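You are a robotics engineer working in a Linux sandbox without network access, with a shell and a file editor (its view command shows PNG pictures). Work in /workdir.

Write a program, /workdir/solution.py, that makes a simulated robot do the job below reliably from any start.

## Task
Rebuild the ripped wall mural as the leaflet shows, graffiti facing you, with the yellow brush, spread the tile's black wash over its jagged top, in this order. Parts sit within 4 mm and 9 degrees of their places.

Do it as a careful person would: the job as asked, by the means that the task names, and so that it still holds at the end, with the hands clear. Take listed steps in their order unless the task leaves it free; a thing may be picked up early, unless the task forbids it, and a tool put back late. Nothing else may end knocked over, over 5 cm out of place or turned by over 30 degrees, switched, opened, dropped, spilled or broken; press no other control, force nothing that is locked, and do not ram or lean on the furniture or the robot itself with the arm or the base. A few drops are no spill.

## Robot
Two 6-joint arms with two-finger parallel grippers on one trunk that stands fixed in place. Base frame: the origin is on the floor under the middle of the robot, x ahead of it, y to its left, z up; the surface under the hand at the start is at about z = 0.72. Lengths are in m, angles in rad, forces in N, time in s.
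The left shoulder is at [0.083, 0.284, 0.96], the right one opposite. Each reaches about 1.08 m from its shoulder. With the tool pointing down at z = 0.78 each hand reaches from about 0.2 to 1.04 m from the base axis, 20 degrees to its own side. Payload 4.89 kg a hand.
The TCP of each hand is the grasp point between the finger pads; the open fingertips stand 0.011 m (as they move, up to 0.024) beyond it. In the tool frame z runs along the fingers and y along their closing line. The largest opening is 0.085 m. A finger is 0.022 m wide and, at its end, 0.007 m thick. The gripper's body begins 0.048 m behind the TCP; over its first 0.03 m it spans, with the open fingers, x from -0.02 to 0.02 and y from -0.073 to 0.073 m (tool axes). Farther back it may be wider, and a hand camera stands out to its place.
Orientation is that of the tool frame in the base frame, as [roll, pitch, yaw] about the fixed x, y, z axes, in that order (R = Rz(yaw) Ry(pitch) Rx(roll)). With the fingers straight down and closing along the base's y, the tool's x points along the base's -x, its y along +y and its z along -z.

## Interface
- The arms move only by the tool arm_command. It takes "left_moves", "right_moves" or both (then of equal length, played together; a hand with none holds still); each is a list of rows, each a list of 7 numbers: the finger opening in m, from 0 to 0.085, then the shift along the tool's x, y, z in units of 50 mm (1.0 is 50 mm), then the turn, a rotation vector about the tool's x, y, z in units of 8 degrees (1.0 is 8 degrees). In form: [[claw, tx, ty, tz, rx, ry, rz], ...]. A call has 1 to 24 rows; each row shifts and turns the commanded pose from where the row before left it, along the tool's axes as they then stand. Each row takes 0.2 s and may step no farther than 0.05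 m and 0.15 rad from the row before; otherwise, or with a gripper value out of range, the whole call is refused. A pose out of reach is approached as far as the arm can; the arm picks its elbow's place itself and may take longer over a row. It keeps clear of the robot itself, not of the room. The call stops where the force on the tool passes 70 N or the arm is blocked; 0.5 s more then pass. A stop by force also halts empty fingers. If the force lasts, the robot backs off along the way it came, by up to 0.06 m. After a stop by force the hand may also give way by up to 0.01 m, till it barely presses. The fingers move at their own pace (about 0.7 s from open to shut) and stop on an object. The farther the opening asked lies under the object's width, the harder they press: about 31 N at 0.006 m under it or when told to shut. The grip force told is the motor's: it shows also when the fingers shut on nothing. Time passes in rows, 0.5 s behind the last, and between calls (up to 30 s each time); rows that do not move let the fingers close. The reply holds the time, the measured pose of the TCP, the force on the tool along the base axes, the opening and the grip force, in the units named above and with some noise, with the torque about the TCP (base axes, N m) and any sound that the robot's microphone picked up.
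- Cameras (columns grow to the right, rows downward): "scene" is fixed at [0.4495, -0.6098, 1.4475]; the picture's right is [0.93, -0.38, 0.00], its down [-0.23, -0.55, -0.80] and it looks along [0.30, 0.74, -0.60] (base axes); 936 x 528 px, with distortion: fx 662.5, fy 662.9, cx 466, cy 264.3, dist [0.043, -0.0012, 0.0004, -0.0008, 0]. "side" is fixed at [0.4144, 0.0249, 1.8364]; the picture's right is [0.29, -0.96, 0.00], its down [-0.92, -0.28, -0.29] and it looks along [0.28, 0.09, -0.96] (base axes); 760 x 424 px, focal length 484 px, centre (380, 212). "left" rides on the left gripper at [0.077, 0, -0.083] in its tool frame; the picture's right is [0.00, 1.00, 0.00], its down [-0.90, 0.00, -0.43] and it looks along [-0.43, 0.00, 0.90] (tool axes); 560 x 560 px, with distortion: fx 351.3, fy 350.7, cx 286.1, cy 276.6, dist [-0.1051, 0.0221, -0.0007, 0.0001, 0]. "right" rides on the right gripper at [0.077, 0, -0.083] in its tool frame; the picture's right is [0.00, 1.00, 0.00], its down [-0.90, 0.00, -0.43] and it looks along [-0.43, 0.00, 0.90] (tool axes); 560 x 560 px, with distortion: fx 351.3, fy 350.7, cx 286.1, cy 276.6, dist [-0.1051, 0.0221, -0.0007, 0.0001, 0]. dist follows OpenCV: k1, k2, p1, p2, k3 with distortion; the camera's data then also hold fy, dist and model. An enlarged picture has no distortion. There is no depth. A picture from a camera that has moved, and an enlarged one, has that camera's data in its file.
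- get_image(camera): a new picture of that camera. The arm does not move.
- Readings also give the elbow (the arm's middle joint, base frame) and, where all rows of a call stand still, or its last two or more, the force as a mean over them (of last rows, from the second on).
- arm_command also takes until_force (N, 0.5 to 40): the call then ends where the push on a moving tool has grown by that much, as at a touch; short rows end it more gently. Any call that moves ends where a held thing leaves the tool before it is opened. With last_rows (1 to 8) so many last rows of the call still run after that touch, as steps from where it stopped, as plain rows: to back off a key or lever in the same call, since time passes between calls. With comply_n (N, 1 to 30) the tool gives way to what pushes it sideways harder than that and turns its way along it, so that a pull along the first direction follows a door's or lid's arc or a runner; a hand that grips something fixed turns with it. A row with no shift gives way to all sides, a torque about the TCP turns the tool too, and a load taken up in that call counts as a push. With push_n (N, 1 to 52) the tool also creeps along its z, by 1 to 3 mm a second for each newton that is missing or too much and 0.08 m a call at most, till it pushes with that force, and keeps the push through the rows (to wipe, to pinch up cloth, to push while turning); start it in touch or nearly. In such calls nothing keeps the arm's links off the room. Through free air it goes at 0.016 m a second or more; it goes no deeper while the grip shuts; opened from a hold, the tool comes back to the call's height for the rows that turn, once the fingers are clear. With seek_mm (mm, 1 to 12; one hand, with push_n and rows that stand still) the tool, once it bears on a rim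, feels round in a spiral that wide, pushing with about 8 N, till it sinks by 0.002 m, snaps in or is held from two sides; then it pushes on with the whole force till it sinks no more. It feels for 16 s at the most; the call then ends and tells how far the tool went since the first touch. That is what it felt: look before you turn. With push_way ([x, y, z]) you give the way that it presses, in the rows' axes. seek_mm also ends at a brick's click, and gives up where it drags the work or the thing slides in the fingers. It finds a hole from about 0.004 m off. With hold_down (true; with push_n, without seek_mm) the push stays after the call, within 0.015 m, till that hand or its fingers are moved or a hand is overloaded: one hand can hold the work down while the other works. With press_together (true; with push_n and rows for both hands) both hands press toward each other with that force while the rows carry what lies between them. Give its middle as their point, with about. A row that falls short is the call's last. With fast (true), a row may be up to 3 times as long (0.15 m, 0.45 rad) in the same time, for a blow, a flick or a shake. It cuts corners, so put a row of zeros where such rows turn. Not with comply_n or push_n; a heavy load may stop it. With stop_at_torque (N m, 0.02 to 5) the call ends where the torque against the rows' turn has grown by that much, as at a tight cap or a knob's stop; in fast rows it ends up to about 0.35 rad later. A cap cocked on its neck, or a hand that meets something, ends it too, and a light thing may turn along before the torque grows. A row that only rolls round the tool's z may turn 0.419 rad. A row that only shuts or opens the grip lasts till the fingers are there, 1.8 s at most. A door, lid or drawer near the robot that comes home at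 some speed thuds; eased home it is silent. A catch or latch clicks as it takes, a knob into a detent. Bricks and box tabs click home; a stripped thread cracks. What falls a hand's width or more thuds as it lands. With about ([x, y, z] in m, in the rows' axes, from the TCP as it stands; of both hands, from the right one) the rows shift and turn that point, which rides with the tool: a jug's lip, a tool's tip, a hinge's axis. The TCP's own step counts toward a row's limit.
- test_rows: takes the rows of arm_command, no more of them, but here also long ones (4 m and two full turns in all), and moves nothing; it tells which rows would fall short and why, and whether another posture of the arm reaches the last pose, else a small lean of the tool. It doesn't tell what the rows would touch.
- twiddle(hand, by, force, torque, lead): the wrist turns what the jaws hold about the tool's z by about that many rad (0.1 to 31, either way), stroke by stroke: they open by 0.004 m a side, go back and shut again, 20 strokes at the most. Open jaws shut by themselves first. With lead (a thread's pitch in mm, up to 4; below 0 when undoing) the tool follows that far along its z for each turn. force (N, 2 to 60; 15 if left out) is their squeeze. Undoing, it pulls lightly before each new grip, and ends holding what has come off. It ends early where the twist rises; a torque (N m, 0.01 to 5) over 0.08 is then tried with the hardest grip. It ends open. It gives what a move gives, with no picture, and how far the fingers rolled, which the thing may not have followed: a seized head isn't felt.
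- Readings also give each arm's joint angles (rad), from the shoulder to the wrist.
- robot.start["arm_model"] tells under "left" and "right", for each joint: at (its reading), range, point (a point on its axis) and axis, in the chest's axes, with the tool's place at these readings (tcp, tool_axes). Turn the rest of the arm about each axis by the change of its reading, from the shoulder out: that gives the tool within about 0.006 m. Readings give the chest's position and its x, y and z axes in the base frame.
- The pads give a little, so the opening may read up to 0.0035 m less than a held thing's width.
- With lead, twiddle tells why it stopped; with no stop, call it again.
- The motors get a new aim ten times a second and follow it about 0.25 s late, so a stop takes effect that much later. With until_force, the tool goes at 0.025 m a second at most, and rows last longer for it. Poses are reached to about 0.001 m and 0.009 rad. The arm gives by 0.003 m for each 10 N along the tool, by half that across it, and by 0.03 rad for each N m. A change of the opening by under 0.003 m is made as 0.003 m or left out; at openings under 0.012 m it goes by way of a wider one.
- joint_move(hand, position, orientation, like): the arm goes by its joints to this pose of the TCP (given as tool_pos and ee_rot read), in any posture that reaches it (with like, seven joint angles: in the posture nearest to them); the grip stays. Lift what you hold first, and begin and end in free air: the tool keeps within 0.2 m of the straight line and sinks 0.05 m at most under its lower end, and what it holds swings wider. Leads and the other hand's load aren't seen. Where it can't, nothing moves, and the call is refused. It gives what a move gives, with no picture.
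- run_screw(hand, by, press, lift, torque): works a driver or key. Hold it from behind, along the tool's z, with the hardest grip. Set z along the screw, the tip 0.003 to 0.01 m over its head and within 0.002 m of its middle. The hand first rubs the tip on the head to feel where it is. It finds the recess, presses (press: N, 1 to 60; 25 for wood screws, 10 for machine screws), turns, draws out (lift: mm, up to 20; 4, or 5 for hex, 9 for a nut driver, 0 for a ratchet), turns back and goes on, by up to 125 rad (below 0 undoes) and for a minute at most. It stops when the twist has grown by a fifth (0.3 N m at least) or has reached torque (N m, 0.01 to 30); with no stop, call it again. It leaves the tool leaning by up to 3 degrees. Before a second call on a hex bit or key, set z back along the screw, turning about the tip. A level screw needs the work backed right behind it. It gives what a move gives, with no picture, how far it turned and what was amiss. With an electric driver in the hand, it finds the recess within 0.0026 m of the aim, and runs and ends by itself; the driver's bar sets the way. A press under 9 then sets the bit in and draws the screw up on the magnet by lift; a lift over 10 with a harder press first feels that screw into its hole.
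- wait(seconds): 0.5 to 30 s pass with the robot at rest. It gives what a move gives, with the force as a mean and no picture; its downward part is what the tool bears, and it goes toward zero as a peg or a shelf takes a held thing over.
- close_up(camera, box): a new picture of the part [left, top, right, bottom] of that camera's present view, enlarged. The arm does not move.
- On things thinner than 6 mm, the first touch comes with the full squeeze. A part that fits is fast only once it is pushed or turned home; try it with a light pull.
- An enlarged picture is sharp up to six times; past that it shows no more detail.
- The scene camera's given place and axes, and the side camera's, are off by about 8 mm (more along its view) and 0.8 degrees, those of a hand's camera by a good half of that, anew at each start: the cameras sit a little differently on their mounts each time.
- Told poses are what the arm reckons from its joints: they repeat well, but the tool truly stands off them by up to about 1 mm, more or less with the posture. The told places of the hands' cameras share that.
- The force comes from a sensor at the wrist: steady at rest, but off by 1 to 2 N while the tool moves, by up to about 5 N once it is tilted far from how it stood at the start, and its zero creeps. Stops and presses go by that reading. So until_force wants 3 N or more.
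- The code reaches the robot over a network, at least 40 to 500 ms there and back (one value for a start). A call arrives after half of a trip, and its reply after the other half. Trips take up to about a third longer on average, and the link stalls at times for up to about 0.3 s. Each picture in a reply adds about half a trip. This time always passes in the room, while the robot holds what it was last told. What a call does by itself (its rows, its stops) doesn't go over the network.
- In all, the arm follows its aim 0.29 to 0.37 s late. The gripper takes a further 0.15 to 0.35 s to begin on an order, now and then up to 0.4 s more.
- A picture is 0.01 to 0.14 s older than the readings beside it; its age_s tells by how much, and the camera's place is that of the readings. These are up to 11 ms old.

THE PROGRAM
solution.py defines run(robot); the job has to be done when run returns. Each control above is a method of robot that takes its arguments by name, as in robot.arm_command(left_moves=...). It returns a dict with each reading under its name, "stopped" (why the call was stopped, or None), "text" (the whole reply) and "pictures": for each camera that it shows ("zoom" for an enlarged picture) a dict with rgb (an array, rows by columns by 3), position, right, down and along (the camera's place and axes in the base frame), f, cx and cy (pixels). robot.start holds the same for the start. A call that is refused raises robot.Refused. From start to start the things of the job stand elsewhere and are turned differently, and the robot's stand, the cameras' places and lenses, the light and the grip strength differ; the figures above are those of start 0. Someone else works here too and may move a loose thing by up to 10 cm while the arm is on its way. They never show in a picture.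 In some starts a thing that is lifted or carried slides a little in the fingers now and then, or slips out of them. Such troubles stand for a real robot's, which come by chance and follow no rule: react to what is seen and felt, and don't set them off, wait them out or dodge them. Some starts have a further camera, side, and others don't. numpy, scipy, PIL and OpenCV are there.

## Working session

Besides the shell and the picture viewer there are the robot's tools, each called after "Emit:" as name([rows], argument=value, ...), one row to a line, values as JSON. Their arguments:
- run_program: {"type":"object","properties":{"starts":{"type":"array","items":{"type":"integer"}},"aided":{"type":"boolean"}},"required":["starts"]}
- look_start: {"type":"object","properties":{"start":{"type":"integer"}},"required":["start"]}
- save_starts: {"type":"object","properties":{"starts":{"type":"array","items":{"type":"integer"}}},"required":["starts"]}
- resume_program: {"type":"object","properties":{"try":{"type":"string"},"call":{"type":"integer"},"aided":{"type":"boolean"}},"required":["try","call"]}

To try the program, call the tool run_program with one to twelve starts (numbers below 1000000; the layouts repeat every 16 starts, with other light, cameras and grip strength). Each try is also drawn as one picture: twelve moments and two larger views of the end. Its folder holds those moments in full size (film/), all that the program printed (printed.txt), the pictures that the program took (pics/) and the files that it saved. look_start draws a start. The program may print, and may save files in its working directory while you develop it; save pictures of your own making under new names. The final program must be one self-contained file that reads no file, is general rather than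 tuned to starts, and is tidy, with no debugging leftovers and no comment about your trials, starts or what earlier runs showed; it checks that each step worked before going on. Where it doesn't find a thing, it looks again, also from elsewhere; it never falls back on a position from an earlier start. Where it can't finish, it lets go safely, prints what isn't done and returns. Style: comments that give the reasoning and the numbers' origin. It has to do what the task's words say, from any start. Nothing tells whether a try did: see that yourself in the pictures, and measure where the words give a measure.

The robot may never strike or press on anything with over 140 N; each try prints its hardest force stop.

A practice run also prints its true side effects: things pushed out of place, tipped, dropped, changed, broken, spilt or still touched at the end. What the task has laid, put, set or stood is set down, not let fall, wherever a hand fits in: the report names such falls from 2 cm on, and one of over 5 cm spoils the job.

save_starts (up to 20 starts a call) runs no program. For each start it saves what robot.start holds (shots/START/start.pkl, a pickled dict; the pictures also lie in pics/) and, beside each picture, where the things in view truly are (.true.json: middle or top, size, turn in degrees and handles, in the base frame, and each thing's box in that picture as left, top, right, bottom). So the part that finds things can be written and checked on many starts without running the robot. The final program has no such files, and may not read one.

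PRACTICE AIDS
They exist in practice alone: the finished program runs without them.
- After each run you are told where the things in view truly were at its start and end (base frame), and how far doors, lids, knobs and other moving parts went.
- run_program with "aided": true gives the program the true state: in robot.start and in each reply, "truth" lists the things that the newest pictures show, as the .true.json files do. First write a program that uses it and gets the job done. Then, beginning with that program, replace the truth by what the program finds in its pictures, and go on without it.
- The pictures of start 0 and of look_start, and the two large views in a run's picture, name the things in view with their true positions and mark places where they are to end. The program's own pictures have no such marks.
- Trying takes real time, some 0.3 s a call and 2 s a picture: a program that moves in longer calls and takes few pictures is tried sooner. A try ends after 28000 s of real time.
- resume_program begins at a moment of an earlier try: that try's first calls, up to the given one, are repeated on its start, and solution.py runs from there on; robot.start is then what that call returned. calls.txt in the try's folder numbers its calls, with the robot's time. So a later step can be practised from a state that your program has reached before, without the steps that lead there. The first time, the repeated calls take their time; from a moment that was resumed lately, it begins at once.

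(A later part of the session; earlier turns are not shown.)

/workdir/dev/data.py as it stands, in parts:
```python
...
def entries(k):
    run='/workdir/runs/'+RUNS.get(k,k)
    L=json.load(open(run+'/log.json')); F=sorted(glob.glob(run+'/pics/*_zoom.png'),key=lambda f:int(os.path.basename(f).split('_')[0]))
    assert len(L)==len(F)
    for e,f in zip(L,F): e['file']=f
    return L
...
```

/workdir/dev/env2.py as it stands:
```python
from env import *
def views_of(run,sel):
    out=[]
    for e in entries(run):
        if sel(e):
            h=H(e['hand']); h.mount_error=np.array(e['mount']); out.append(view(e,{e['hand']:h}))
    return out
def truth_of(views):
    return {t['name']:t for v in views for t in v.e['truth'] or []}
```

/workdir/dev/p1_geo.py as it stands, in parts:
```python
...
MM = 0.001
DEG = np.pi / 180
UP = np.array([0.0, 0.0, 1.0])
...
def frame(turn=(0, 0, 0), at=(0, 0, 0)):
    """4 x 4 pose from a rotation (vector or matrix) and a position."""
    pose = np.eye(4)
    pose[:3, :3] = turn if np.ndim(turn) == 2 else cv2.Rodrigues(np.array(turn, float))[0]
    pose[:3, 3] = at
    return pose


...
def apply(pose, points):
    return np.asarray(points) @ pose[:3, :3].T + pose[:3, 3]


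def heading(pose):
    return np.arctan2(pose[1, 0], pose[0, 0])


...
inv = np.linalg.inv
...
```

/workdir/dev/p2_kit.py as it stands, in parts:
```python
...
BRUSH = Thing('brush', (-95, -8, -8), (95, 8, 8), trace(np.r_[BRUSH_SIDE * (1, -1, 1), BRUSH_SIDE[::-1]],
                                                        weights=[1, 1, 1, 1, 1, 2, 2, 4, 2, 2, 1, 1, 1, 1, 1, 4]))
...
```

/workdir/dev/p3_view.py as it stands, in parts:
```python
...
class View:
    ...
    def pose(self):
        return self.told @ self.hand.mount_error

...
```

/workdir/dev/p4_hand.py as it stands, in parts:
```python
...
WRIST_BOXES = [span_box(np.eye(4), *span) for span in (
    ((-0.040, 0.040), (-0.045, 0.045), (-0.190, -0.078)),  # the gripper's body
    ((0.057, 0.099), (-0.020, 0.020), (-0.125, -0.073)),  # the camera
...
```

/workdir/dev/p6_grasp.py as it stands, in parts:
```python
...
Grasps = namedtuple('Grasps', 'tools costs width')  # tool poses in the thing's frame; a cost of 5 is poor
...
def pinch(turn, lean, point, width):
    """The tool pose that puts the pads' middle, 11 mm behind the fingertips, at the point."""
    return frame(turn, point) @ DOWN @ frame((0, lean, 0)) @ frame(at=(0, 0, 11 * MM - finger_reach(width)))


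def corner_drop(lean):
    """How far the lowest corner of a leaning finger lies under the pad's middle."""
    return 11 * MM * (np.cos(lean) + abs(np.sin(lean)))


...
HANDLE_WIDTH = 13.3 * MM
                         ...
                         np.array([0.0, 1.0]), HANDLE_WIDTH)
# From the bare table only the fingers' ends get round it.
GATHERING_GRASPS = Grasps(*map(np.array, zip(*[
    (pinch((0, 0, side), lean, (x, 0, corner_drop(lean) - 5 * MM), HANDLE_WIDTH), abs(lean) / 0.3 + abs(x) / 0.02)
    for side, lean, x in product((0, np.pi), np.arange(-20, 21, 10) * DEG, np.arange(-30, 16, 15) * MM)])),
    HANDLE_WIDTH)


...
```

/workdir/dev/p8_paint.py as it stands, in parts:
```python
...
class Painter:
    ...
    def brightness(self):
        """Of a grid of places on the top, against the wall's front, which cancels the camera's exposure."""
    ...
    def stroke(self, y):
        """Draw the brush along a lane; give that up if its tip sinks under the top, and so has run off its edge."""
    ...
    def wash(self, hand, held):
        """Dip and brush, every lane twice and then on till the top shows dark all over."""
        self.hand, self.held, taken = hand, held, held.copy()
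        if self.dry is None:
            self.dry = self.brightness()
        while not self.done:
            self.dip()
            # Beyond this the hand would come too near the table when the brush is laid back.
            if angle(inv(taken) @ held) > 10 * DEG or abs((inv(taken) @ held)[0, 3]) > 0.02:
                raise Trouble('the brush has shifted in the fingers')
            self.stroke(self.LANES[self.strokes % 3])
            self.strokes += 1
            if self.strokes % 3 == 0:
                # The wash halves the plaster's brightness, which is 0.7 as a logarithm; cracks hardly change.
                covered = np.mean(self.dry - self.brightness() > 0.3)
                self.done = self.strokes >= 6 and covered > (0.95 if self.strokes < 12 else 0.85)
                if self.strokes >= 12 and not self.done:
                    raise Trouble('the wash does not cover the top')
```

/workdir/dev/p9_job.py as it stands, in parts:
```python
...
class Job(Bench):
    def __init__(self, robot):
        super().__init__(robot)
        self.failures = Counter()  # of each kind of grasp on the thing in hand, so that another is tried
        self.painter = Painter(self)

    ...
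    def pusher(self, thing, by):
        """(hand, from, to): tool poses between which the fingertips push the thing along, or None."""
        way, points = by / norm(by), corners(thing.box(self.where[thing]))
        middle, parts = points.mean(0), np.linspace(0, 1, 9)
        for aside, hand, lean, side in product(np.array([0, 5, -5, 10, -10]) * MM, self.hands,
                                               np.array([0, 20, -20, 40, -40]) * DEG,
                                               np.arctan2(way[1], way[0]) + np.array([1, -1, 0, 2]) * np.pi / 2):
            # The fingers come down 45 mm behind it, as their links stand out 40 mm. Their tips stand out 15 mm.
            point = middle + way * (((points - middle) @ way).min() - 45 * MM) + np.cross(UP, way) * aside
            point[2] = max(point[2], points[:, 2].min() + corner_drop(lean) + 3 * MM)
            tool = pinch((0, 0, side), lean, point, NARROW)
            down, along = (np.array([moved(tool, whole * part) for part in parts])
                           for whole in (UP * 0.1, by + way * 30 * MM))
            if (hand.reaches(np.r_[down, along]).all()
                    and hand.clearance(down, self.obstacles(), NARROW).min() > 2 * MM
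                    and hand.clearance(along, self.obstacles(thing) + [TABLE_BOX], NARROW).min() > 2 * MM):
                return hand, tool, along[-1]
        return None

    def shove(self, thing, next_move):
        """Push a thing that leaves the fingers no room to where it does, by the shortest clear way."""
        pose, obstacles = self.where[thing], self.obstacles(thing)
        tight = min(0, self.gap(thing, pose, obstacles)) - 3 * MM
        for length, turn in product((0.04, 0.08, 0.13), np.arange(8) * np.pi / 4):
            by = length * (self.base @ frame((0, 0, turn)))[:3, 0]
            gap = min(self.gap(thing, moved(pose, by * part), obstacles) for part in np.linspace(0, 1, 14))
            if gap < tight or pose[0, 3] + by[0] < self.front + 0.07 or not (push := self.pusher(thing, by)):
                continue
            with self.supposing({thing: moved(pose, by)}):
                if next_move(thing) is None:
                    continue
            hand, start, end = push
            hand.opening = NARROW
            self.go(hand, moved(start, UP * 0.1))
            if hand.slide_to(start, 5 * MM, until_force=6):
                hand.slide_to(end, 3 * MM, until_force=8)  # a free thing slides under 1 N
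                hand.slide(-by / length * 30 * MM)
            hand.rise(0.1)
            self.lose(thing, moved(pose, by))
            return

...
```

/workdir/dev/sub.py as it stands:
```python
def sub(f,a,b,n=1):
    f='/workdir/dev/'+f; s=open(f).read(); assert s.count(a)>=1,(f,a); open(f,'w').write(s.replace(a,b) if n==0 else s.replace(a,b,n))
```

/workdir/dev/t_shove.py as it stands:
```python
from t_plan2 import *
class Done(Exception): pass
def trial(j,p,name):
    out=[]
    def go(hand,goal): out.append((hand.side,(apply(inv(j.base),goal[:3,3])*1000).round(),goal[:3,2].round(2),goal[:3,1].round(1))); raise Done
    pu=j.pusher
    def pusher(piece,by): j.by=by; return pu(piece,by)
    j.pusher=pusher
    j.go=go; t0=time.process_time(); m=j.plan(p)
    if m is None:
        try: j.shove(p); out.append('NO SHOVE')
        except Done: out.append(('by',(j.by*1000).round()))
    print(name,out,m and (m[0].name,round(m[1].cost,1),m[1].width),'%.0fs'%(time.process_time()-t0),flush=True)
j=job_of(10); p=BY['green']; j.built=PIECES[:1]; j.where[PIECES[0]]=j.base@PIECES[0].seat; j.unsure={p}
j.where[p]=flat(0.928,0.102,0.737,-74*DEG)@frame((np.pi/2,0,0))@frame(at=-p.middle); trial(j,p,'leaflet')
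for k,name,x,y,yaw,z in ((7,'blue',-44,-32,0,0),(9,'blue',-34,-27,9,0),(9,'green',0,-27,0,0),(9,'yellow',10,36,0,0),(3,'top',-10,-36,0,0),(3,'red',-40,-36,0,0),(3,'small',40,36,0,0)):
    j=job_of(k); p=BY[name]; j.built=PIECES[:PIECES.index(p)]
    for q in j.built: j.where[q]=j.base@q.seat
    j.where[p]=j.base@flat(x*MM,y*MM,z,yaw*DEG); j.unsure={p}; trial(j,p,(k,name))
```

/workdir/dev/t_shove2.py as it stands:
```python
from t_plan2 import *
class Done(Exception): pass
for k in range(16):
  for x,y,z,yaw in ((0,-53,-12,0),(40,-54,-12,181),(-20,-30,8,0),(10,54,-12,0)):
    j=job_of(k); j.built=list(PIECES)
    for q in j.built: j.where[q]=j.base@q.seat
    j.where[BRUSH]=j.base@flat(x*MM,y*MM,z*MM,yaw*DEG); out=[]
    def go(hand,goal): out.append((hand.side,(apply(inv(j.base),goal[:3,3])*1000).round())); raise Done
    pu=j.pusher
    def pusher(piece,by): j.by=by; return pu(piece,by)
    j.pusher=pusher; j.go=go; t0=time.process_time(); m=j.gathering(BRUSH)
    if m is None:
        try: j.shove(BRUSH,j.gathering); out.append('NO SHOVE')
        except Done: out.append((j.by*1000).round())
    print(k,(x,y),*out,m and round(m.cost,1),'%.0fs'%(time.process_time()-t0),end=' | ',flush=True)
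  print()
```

```bash
cd /workdir && cat > dev/t_touch.py <<'E'
from env2 import *
run='028_start13'; C={c['n']:c for c in json.load(open('runs/'+run+'/calls.json'))}
base=np.array([e for e in entries(run) if e['base']][-1]['base'])
print([ (e['n'],[t['yaw'] for t in e['truth'] if t['name']=='small wall piece']) for e in entries(run) if 280<e['n']<330])
for n in sorted(C):
    c=C[n]
    if 'shove' in c['tag'] and c['kw'].get('until_force')==8:
        r=c['rep']; T=frame(Rotation.from_euler('xyz',r['left_ee_rot']).as_matrix(),r['left_tool_pos'])
        p=BY['small']; pts=apply(inv(T)@base@p.seat,np.r_[p.shape+(0,-.017,0)])
        print(n,T[:3,3].round(3),'x',T[:3,0].round(2),'z',T[:3,2].round(2),r['left_contact_force'],r.get('left_torque'),(r['stopped'] or '')[:20])
        if n<330: print((pts*1000).round())
E
python3 dev/t_touch.py; ls runs/028_start13/film
```

```text
[(291, [-91.0]), (293, [-91.0]), (295, [-91.0]), (297, [-91.0]), (301, [-91.0]), (303, [-91.0]), (305, [-91.0]), (307, [-91.0]), (309, [-91.0]), (311, [-91.0]), (313, [-91.0]), (315, [-91.0]), (325, [-102.0]), (328, [-102.0])]
318 [ 0.71  -0.07   0.748] x [-1.    0.01 -0.01] z [ 0.01  0.02 -1.  ] [-0.8, -1.9, 1.4] [0.13, 0.02, -0.1] stopped in row 13 (l
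[[ -44.   48.  -71.]
 [ -44.   12.  -72.]
 [ -44.   14.  -90.]
 [ -44.   25.  -96.]
 [ -44.   37.  -96.]
 [ -44.   49. -102.]]
355 [ 0.708 -0.07   0.747] x [-1.    0.01 -0.  ] z [ 0.    0.01 -1.  ] [0.2, -3.5, 0.8] [0.27, 0.12, -0.17] stopped in row 13 (l
389 [ 0.708 -0.07   0.747] x [-1.    0.01 -0.01] z [ 0.01  0.02 -1.  ] [0.8, -1.9, 0.5] [0.09, 0.19, -0.15] stopped in row 13 (l
425 [ 0.709 -0.07   0.748] x [-1.    0.01 -0.  ] z [ 0.    0.02 -1.  ] [0.5, -3.5, 1.0] [0.27, 0.14, -0.2] stopped in row 13 (l
460 [ 0.709 -0.07   0.747] x [-1.    0.01 -0.  ] z [ 0.    0.02 -1.  ] [1.5, -1.9, 0.8] [0.08, 0.26, -0.13] stopped in row 13 (l
500 [ 0.708 -0.07   0.748] x [-1.  0. -0.] z [ 0.    0.02 -1.  ] [0.5, -3.5, 1.2] [0.3, 0.13, -0.17] stopped in row 13 (l
541 [ 0.709 -0.07   0.747] x [-1.    0.01 -0.  ] z [ 0.    0.01 -1.  ] [1.2, -3.2, 1.4] [0.24, 0.23, -0.2] stopped in row 12 (l
583 [ 0.709 -0.071  0.748] x [-1.    0.01 -0.  ] z [ 0.    0.01 -1.  ] [1.8, -2.3, 1.6] [0.15, 0.28, -0.15] stopped in row 13 (l
624 [ 0.708 -0.07   0.748] x [-1.  0. -0.] z [ 0.    0.01 -1.  ] [1.2, -3.5, 1.2] [0.31, 0.19, -0.15] stopped in row 13 (l
667 [ 0.708 -0.07   0.748] x [-1.  0. -0.] z [ 0.    0.02 -1.  ] [0.4, -1.8, 1.6] [0.12, 0.09, -0.11] stopped in row 13 (l
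706 [ 0.708 -0.07   0.747] x [-1.    0.01 -0.  ] z [ 0.    0.01 -1.  ] [1.1, -3.5, 1.6] [0.3, 0.2, -0.17] stopped in row 13 (l
747 [ 0.708 -0.07   0.748] x [-1.  0. -0.] z [ 0.    0.02 -1.  ] [1.0, -3.7, 1.7] [0.29, 0.19, -0.18] stopped in row 13 (l
787 [ 0.709 -0.071  0.747] x [-1.   -0.   -0.01] z [ 0.01  0.01 -1.  ] [0.7, -2.7, 1.2] [0.2, 0.13, -0.14] stopped in row 13 (l
00_0s.png
01_63s.png
02_103s.png
03_201s.png
04_284s.png
05_449s.png
06_593s.png
07_833s.png
08_981s.png
09_1209s.png
10_1424s.png
11_1711s.png
```

```bash
cd /workdir && cat dev/t_plan2.py && cp -r dev /tmp/dev_before && (timeout 280 python3 dev/t_plan2.py $(seq 0 15) > /tmp/plan_before.txt 2>&1); cd dev && python3 - <<'E'
from sub import sub
sub('p4_hand.py',"((-0.040, 0.040), (-0.045, 0.045), (-0.190, -0.078)),  # the gripper's body","((-0.048, 0.048), (-0.048, 0.048), (-0.190, -0.078)),  # the gripper's body")
sub('p6_grasp.py','''# From the bare table only the fingers' ends get round it.
GATHERING_GRASPS = Grasps(*map(np.array, zip(*[
    (pinch((0, 0, side), lean, (x, 0, corner_drop(lean) - 5 * MM), HANDLE_WIDTH), abs(lean) / 0.3 + abs(x) / 0.02)
    for side, lean, x in product((0, np.pi), np.arange(-20, 21, 10) * DEG, np.arange(-30, 16, 15) * MM)])),
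    HANDLE_WIDTH)
''','''# From the bare table only the fingers' ends get round it. These places miss the rest's posts; there the brush
# is 9 to 15 mm thick.
GATHERING_GRASPS = Grasps(*map(np.array, zip(*[
    (pinch((0, 0, side), lean * DEG, (x * MM, 0, corner_drop(lean * DEG) - 5 * MM), 11 * MM), abs(lean / 17) + abs(x / 20))
    for side, lean, x in product((0, np.pi), range(-20, 21, 10), (-80, -40, -20, 0, 18, 60))])), 11 * MM)
''')
sub('p6_grasp.py','''GATHERING_GRASPS = Grasps(*map(np.array, zip(*[
    (pinch((0, 0, side), lean * DEG, (x * MM, 0, corner_drop(lean * DEG) - 5 * MM), 11 * MM), abs(lean / 17) + abs(x / 20))
    for side, lean, x in product((0, np.pi), range(-20, 21, 10), (-80, -40, -20, 0, 18, 60))])), 11 * MM)
''','''GATHERING_GRASPS = Grasps(*map(np.array, zip(*[
    (pinch((0, 0, side), lean, (x, 0, corner_drop(lean) - 5 * MM), 11 * MM), abs(lean) / 0.3 + abs(x) / 0.02)
    for side, lean, x in product((0, np.pi), np.arange(-20, 21, 10) * DEG, np.array([-80, -40, -20, 0, 18, 60]) * MM)
])), 11 * MM)
''')
sub('p9_job.py','''        for length, turn in product((0.04, 0.08, 0.13), np.arange(8) * np.pi / 4):
            by = length * (self.base @ frame((0, 0, turn)))[:3, 0]
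''','''        # The brush keeps its course only when pushed along its length or square to it.
        axes, step = (pose, 90) if thing is BRUSH else (self.base, 45)
        for length, turn in product((0.04, 0.08, 0.13), np.arange(0, 360, step) * DEG):
            by = length * (axes @ frame((0, 0, turn)))[:3, 0]
''')
s=open('t_shove2.py').read().replace("((0,-53,-12,0),(40,-54,-12,181),(-20,-30,8,0),(10,54,-12,0))","((0,-53,-12,0),(-22,-60,-12,5),(49,-81,-12,-4),(33,-74,-12,-15),(-20,-30,8,0))").replace("range(16)","(1,3,8,10,13,14)")
open('t_shove2.py','w').write(s)
E
cd .. && (timeout 280 python3 dev/t_plan2.py $(seq 0 15) > /tmp/plan_after.txt 2>&1); diff /tmp/plan_before.txt /tmp/plan_after.txt | cut -c1-260
```

```text
from env import *
class R: Refused=KeyError
NAME={v:k for k,v in TN.items()}
def job_of(k):
    r=R(); r.start=pickle.load(open(f'shots/{k}/start.pkl','rb')); j=Job(r)
    E=entries(k); hs,j.base=hands_of(k)
    V=[view(e,hs) for e in E if e['tag']=='survey']; T={}
    for v in V:
        for t in v.e['truth']: T[t['name']]=t
    e=dict(truth=list(T.values()))
    for p in PIECES: j.where[p]=tpose(e,KEY[p])
    j.where[TILE]=flat(*T['wash tile']['centre'][:2],0.728,T['wash tile']['yaw']*DEG)
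    j.home=j.where[BRUSH]=flat(*T['yellow brush']['centre'],T['yellow brush']['yaw']*DEG)
    j.clutter,j.front=clutter(V,j.known(),j.base)
    for h in j.hands: h.aim=h.pose=PARKED[h.side]
    return j
if __name__=='__main__':
  for k in map(int,sys.argv[1:]):
    j=job_of(k); out=[]; t0=time.time()
    for p in PIECES:
        try:
            o=''
            for _ in range(3):
                q,take,spot=j.plan(p); o+=f"{take.hand.side[0]}{take.cost:.1f}/{np.arcsin(take.tool[2,0])/DEG:.0f}"
                if spot is None: break
                j.where[q]=spot; o+='>'
        except Trouble as e: o+=str(e).upper()
        out.append(KEY[p][:3]+':'+o); j.built.append(p); j.where[p]=j.base@p.seat
    over=j.painter.plumb(apply(j.where[TILE],UP*0.1))
    out.append([(t.hand.side[0],round(float(t.cost),1),j.can_carry(BRUSH,t,over)) for t in j.takes(BRUSH,j.home,PAINTING_GRASPS)])
    print(k,*out,round(time.time()-t0,1))
1,2c1,2
< 0 blu:l1.6/40 gre:r2.2/30 red:l0.0/-0 pur:l0.0/-0 yel:l0.0/-0 sma:r1.8/30>r0.6/-0 top:l0.0/-0 [('l', 1.5, True), ('r', 1.5, True)] 4.5
< 1 blu:l1.6/40 gre:r1.6/40 red:l0.8/-0 pur:l0.0/-0 yel:l0.0/-0 sma:r0.6/-0 top:l0.0/-0 [('l', 1.5, True), ('r', 1.5, True)] 3.1
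---
> 0 blu:l1.6/40 gre:r2.2/30 red:l0.0/-0 pur:l0.0/-0 yel:l0.0/-0 sma:r1.8/30>r0.6/-0 top:l0.0/-0 [('l', 1.5, True), ('r', 1.5, True)] 4.4
> 1 blu:l1.6/40 gre:r1.6/40 red:l0.8/-0 pur:l0.0/-0 yel:l0.0/-0 sma:r0.6/-0 top:l0.0/-0 [('l', 1.5, True), ('r', 1.5, True)] 3.2
4,7c4,7
< 3 blu:r3.2/10 gre:l2.5/-0 red:r0.7/20 pur:l0.3/10 yel:l0.0/-0 sma:l0.6/-0 top:l0.0/-0 [('l', 1.5, True), ('r', 1.5, True)] 2.7
< 4 blu:r0.3/10>l1.6/40 gre:r1.8/20 red:r0.3/10 pur:l0.0/-0 yel:l0.0/-0 sma:r0.6/-0 top:l0.0/-0 [('r', 1.5, True), ('l', 1.7, True)] 4.8
< 5 blu:l2.6/10 gre:r1.6/40 red:r2.9/10 pur:l0.0/-0 yel:l0.0/-0 sma:r0.6/-0 top:l0.0/-0 [('l', 1.5, True), ('r', 1.5, True)] 2.7
< 6 blu:r2.6/10 gre:r1.7/30 red:r0.3/10 pur:l0.0/-0 yel:l0.0/-0 sma:r3.5/-10 top:l0.0/-0 [('l', 1.5, True), ('r', 1.5, True)] 3.7
---
> 3 blu:r3.2/10 gre:l2.5/-0 red:r0.7/20 pur:l0.3/10 yel:l0.0/-0 sma:l0.6/-0 top:l0.0/-0 [('l', 1.5, True), ('r', 1.5, True)] 2.9
> 4 blu:r0.3/10>l1.6/40 gre:r1.8/20 red:r0.3/10 pur:l0.0/-0 yel:l0.0/-0 sma:r0.6/-0 top:l0.0/-0 [('r', 1.5, True), ('l', 1.7, True)] 4.9
> 5 blu:l2.6/10 gre:r1.6/40 red:r2.9/10 pur:l0.0/-0 yel:l0.0/-0 sma:r0.6/-0 top:l0.0/-0 [('l', 1.5, True), ('r', 1.5, True)] 3.1
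> 6 blu:r2.6/10 gre:r1.7/30 red:r0.3/10 pur:l0.0/-0 yel:l0.0/-0 sma:r3.5/-10 top:l0.0/-0 [('l', 1.5, True), ('r', 1.5, True)] 4.2
9,16c9,16
< 8 blu:r3.2/10 gre:l2.5/-0 red:l0.0/-0 pur:l0.0/-0 yel:l0.0/-0 sma:r0.6/-0 top:l0.0/-0 [('l', 1.5, True), ('r', 1.5, True)] 4.2
< 9 blu:r3.2/10 gre:l1.7/30 red:l0.0/-0 pur:l0.0/-0 yel:l0.0/-0 sma:l0.6/-0 top:l0.0/-0 [('l', 1.5, True), ('r', 1.5, True)] 3.7
< 10 blu:l1.6/40 gre:l1.8/20 red:l0.0/-0 pur:l0.0/-0 yel:l0.0/-0 sma:l0.6/-0 top:l0.0/-0 [('l', 1.5, True), ('r', 1.5, True)] 3.6
< 11 blu:r2.6/10 gre:r1.6/40 red:l0.0/-0 pur:l0.5/-0 yel:l0.0/-0 sma:r0.6/-0 top:l0.0/-0 [('l', 1.5, True), ('r', 1.5, True)] 3.0
< 12 blu:r0.3/10>l1.8/20 gre:r1.6/40 red:r0.7/20 pur:l0.7/-10 yel:l1.1/-0 sma:l4.8/40 top:l0.0/-0 [('l', 1.5, True), ('r', 1.5, True)] 4.4
< 13 blu:l1.7/30 gre:r1.6/40 red:l0.5/-0 pur:l0.0/-0 yel:l0.7/-10 sma:r0.6/-0 top:l0.0/-0 [('l', 1.5, True), ('r', 1.5, True)] 3.7
< 14 blu:l1.6/40 gre:l1.6/40 red:l0.0/-0 pur:l1.7/-0 yel:l1.6/40>l0.0/-0 sma:l0.6/-0 top:l0.0/-0 [('l', 1.5, True)] 4.5
< 15 blu:l1.6/40 gre:l1.8/20 red:r1.0/30 pur:l0.7/20 yel:l0.2/-0 sma:l0.6/-0 top:l0.0/-0 [('l', 1.5, True), ('r', 1.5, True)] 3.0
---
> 8 blu:r3.2/10 gre:l2.5/-0 red:l0.0/-0 pur:l0.0/-0 yel:l0.0/-0 sma:r0.6/-0 top:l0.0/-0 [('l', 1.5, True), ('r', 1.5, True)] 4.4
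> 9 blu:r3.2/10 gre:l1.7/30 red:l0.0/-0 pur:l0.0/-0 yel:l0.0/-0 sma:l0.6/-0 top:l0.0/-0 [('l', 1.5, True), ('r', 1.5, True)] 4.1
> 10 blu:l1.6/40 gre:l2.3/20 red:l0.0/-0 pur:l0.0/-0 yel:l0.0/-0 sma:l0.6/-0 top:l0.0/-0 [('l', 1.5, True), ('r', 1.5, True)] 3.6
> 11 blu:r2.6/10 gre:r1.6/40 red:l0.0/-0 pur:l0.5/-0 yel:l0.0/-0 sma:r0.6/-0 top:l0.0/-0 [('l', 1.5, True), ('r', 1.5, True)] 2.8
> 12 blu:r0.3/10>l1.8/20 gre:r1.6/40 red:r0.7/20 pur:l0.7/-10 yel:l1.1/-0 sma:l4.8/40 top:l0.0/-0 [('l', 1.5, True), ('r', 1.5, True)] 4.7
> 13 blu:l1.7/30 gre:r1.7/30 red:l0.5/-0 pur:l0.0/-0 yel:l0.7/-10 sma:r0.6/-0 top:l0.0/-0 [('l', 1.5, True), ('r', 1.5, True)] 4.1
> 14 blu:l1.6/40 gre:l1.6/40 red:l0.0/-0 pur:l1.7/-0 yel:l1.6/40>l0.0/-0 sma:l0.6/-0 top:l0.0/-0 [('l', 1.5, True)] 5.2
> 15 blu:l1.6/40 gre:l1.8/20 red:r1.0/30 pur:l0.7/20 yel:l0.2/-0 sma:l0.6/-0 top:l0.0/-0 [('l', 1.5, True), ('r', 1.5, True)] 3.3
```

```bash
cd /workdir && timeout 400 python3 dev/t_shove2.py
```

```text
1 (0, -53) ('left', array([-140.,  -68.,  110.])) [ -0. -80.   0.] None 2s | 1 (-22, -60) NO SHOVE None 2s | 1 (49, -81) 3.2 0s | 1 (33, -74) 3.6 0s | 1 (-20, -30) ('left', array([120., -40., 130.])) [ 0. 40.  0.] None 1s | 
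3 (0, -53) ('left', array([-140.,  -68.,  110.])) [ -0. -80.   0.] None 2s | 3 (-22, -60) NO SHOVE None 2s | 3 (49, -81) 3.2 0s | 3 (33, -74) 3.6 0s | 3 (-20, -30) ('left', array([120., -40., 130.])) [ 0. 40.  0.] None 1s | 
8 (0, -53) ('left', array([-140.,  -68.,  110.])) [  0. -80.   0.] None 2s | 8 (-22, -60) NO SHOVE None 1s | 8 (49, -81) 3.2 0s | 8 (33, -74) 3.6 0s | 8 (-20, -30) ('left', array([120., -40., 130.])) [-0. 40.  0.] None 1s | 
10 (0, -53) ('left', array([-140.,  -68.,  110.])) [ -0. -80.   0.] None 2s | 10 (-22, -60) NO SHOVE None 2s | 10 (49, -81) 5.6 0s | 10 (33, -74) NO SHOVE None 1s | 10 (-20, -30) ('left', array([120., -40., 130.])) [ 0. 40.  0.] None 1s | 
13 (0, -53) ('left', array([-140.,  -68.,  110.])) [ -0. -80.   0.] None 2s | 13 (-22, -60) NO SHOVE None 2s | 13 (49, -81) 3.2 0s | 13 (33, -74) 3.6 0s | 13 (-20, -30) ('left', array([120., -40., 130.])) [ 0. 40.  0.] None 1s | 
14 (0, -53) ('left', array([-140.,  -68.,  110.])) [  0. -80.   0.] None 2s | 14 (-22, -60) NO SHOVE None 1s | 14 (49, -81) ('left', array([-91., -71., 108.])) [ -3. -40.   0.] None 0s | 14 (33, -74) NO SHOVE None 4s | 14 (-20, -30) ('left', array([120., -40., 130.])) [-0. 40.  0.] None 1s | 
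```

```bash
cd /workdir/dev && python3 - <<'E'
from sub import sub
sub('p9_job.py','''        for aside, hand, lean, side in product(np.array([0, 5, -5, 10, -10]) * MM, self.hands,
                                               np.array([0, 20, -20, 40, -40]) * DEG,
''','''        for aside, hand, lean, side in product(np.array([0, 4, -4, 7, -7, 10, -10]) * MM, self.hands,
                                               np.array([0, 10, -10, 25, -25, 40, -40]) * DEG,
''')
sub('p8_paint.py','''        if self.dry is None:
            self.dry = self.brightness()
        while not self.done:
''','''        while not self.done:
''')
sub('p8_paint.py','''            self.stroke(self.LANES[self.strokes % 3])
''','''            if self.dry is None:
                self.dry = self.brightness()
            self.stroke(self.LANES[self.strokes % 3])
''')
s=open('t_shove2.py').read().replace("(apply(inv(j.base),goal[:3,3])*1000).round())","(apply(inv(j.base),goal[:3,3])*1000).round(),goal[:3,2].round(1))").replace("(1,3,8,10,13,14)","(1,10,13,14)").replace("end=' | ',","")
open('t_shove2.py','w').write(s)
E
cd .. && timeout 500 python3 dev/t_shove2.py
```

```text
1 (0, -53) ('left', array([-140.,  -62.,  109.]), array([ 0.2, -0. , -1. ])) [ -0. -80.   0.] None 3s
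1 (-22, -60) NO SHOVE None 3s
1 (49, -81) 3.2 0s
1 (33, -74) 3.6 0s
1 (-20, -30) ('left', array([120., -40., 130.]), array([ 0.4, -0. , -0.9])) [ 0. 40.  0.] None 1s

10 (0, -53) ('left', array([-140.,  -62.,  109.]), array([ 0.2, -0. , -1. ])) [ -0. -80.   0.] None 3s
10 (-22, -60) NO SHOVE None 3s
10 (49, -81) 5.6 0s
10 (33, -74) NO SHOVE None 1s
10 (-20, -30) ('left', array([120., -40., 130.]), array([ 0.4, -0. , -0.9])) [ 0. 40.  0.] None 1s

13 (0, -53) ('left', array([-140.,  -62.,  109.]), array([ 0.2, -0. , -1. ])) [ -0. -80.   0.] None 3s
13 (-22, -60) NO SHOVE None 3s
13 (49, -81) 3.2 0s
13 (33, -74) 3.6 0s
13 (-20, -30) ('left', array([120., -40., 130.]), array([ 0.4, -0. , -0.9])) [ 0. 40.  0.] None 1s

14 (0, -53) ('left', array([-140.,  -62.,  109.]), array([ 0.2,  0. , -1. ])) [  0. -80.   0.] None 2s
14 (-22, -60) NO SHOVE None 2s
14 (49, -81) ('left', array([-91., -71., 108.]), array([ 0., -0., -1.])) [ -3. -40.   0.] None 0s
14 (33, -74) NO SHOVE None 7s
14 (-20, -30) ('left', array([120., -40., 130.]), array([ 0.4,  0. , -0.9])) [-0. 40.  0.] None 1s
```

```bash
cd /workdir/dev && python3 - <<'E'
from sub import sub
sub('p9_job.py','''        # The brush keeps its course only when pushed along its length or square to it.
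        axes, step = (pose, 90) if thing is BRUSH else (self.base, 45)
        for length, turn in product((0.04, 0.08, 0.13), np.arange(0, 360, step) * DEG):
            by = length * (axes @ frame((0, 0, turn)))[:3, 0]
''','''        turns = np.r_[heading(pose), heading(pose) + np.pi, heading(self.base) + np.arange(8) * np.pi / 4]
        for length, (i, turn) in product((0.04, 0.08, 0.13), enumerate(turns)):
            by = length * frame((0, 0, turn))[:3, 0]
''')
sub('p9_job.py','''            if gap < tight or pose[0, 3] + by[0] < self.front + 0.07 or not (push := self.pusher(thing, by)):
                continue
''','''            free = gap >= tight and pose[0, 3] + by[0] > self.front + 0.07 and not self.failures[length, i]
            if not (free and (push := self.pusher(thing, by))):
                continue
''')
sub('p9_job.py','''            hand, start, end = push
''','''            self.failures[length, i] += 1
            hand, start, end = push
''')
sub('p9_job.py','''        middle, parts = points.mean(0), np.linspace(0, 1, 9)
''','''        rear, parts = points[np.argsort(points @ way)[:4]], np.linspace(0, 1, 9)
        # The fingers come down 45 mm behind it, as their links stand out 40 mm. Their tips stand out 15 mm.
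        behind = rear.mean(0) + way * ((rear[0] - rear.mean(0)) @ way - 45 * MM)
''')
sub('p9_job.py','''            # The fingers come down 45 mm behind it, as their links stand out 40 mm. Their tips stand out 15 mm.
            point = middle + way * (((points - middle) @ way).min() - 45 * MM) + np.cross(UP, way) * aside
''','''            point = behind + np.cross(UP, way) * aside
''')
sub('p9_job.py',"# of each kind of grasp on the thing in hand, so that another is tried","# of each kind of grasp or push on the present thing, so that another is tried")
E
cd .. && timeout 280 python3 dev/t_shove2.py; timeout 280 python3 dev/t_shove.py
```

```text
1 (0, -53) ('left', array([-140.,  -62.,  109.]), array([ 0.2, -0. , -1. ])) [ -0. -80.  -0.] None 5s
1 (-22, -60) ('left', array([118., -64., 109.]), array([ 0.2, -0. , -1. ])) [ 0. 40.  0.] None 1s
1 (49, -81) 3.2 0s
1 (33, -74) 3.6 0s
1 (-20, -30) ('left', array([120., -40., 130.]), array([ 0.4, -0. , -0.9])) [ 0. 40.  0.] None 1s

10 (0, -53) ('left', array([-140.,  -62.,  109.]), array([ 0.2, -0. , -1. ])) [ -0. -80.  -0.] None 6s
10 (-22, -60) ('left', array([118., -64., 109.]), array([ 0.2, -0. , -1. ])) [ 0. 40.  0.] None 2s
10 (49, -81) 5.6 0s
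10 (33, -74) ('left', array([-106.,  -62.,  109.]), array([ 0.2, -0. , -1. ])) [ -0. -40.  -0.] None 1s
10 (-20, -30) ('left', array([120., -40., 130.]), array([ 0.4, -0. , -0.9])) [ 0. 40.  0.] None 1s

13 (0, -53) ('left', array([-140.,  -62.,  109.]), array([ 0.2, -0. , -1. ])) [ -0. -80.  -0.] None 6s
13 (-22, -60) ('left', array([118., -64., 109.]), array([ 0.2, -0. , -1. ])) [ 0. 40.  0.] None 2s
13 (49, -81) 3.2 0s
13 (33, -74) 3.6 0s
13 (-20, -30) ('left', array([120., -40., 130.]), array([ 0.4, -0. , -0.9])) [ 0. 40.  0.] None 1s

14 (0, -53) ('left', array([-140.,  -62.,  109.]), array([ 0.2,  0. , -1. ])) [  0. -80.   0.] None 3s
14 (-22, -60) ('left', array([118., -64., 109.]), array([ 0.2,  0. , -1. ])) [-0. 40.  0.] None 1s
14 (49, -81) ('left', array([-91., -71., 108.]), array([ 0., -0., -1.])) [ -3. -40.  -0.] None 0s
14 (33, -74) ('left', array([-106.,  -62.,  109.]), array([ 0.2,  0. , -1. ])) [  0. -40.   0.] None 2s
14 (-20, -30) ('left', array([120., -40., 130.]), array([ 0.4,  0. , -0.9])) [-0. 40.  0.] None 1s

leaflet [] ('green piece', np.float64(2.7), np.float64(0.04136101694915255)) 0sTraceback (most recent call last):
  File "/workdir/dev/t_shove.py", line 19, in <module>
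    j.where[p]=j.base@flat(x*MM,y*MM,z,yaw*DEG); j.unsure={p}; trial(j,p,(k,name))
                                                               ~~~~~^^^^^^^^^^^^^^
  File "/workdir/dev/t_shove.py", line 11, in trial
    try: j.shove(p); out.append('NO SHOVE')
         ~~~~~~~^^^
TypeError: Job.shove() missing 1 required positional argument: 'next_move'
```

```bash
cd /workdir && ls dev && wc -l dev/p[0-9]_*.py && awk 'length>120 {print FILENAME": "FNR}' dev/p[0-9]_*.py; ls runs | tail -20; df -h . | tail -1
```

```text
att.py
ba1.py
ba2.py
build.py
cal
calls.py
chk.py
data.py
env.py
env2.py
ex1.py
ex2.py
ex3.py
ex4.py
ex5.py
ex_brush.py
ex_drop.py
ex_force.py
ex_grip.py
ex_paint.py
faces.pkl
grips.py
lib0.py
m1.py
mont.py
moves.py
old
p1_geo.py
p2_kit.py
p3_view.py
p4_hand.py
p5_find.py
p6_grasp.py
p7_bench.py
p8_paint.py
p9_job.py
paintmap.py
seg1.py
show.py
spy.py
start0lit.py
sub.py
t_bad.py
t_bare.py
t_block.py
t_brush.py
t_brush0.py
t_brush2.py
t_cal.py
t_clutter.py
t_cov2.py
t_cover.py
t_find.py
t_hover.py
t_inhand.py
t_lean.py
t_like.py
t_mc.py
t_mc2.py
t_mural.py
t_plan.py
t_plan2.py
t_plate.py
t_rect.py
t_rect2.py
t_rect3.py
t_rest.py
t_rest2.py
t_s10.py
t_screws.py
t_shove.py
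t_shove2.py
t_touch.py
t_wall.py
t_x.py
t_y14.py
truthjob.py
wallacc.pkl
  126 dev/p1_geo.py
  175 dev/p2_kit.py
  219 dev/p3_view.py
  242 dev/p4_hand.py
  199 dev/p5_find.py
  128 dev/p6_grasp.py
  243 dev/p7_bench.py
  121 dev/p8_paint.py
  409 dev/p9_job.py
 1862 total
022_start13
022_start14
022_start15
023_start3
023_start6
024_start7
024_start9
025_start10
025_start7
026_start16
026_start17
026_start22
026_start23
026_start25
026_start26
027_start1
027_start10
028_start1
028_start10
028_start13
/dev/vda        252G  4.5G   77G   6% /
```

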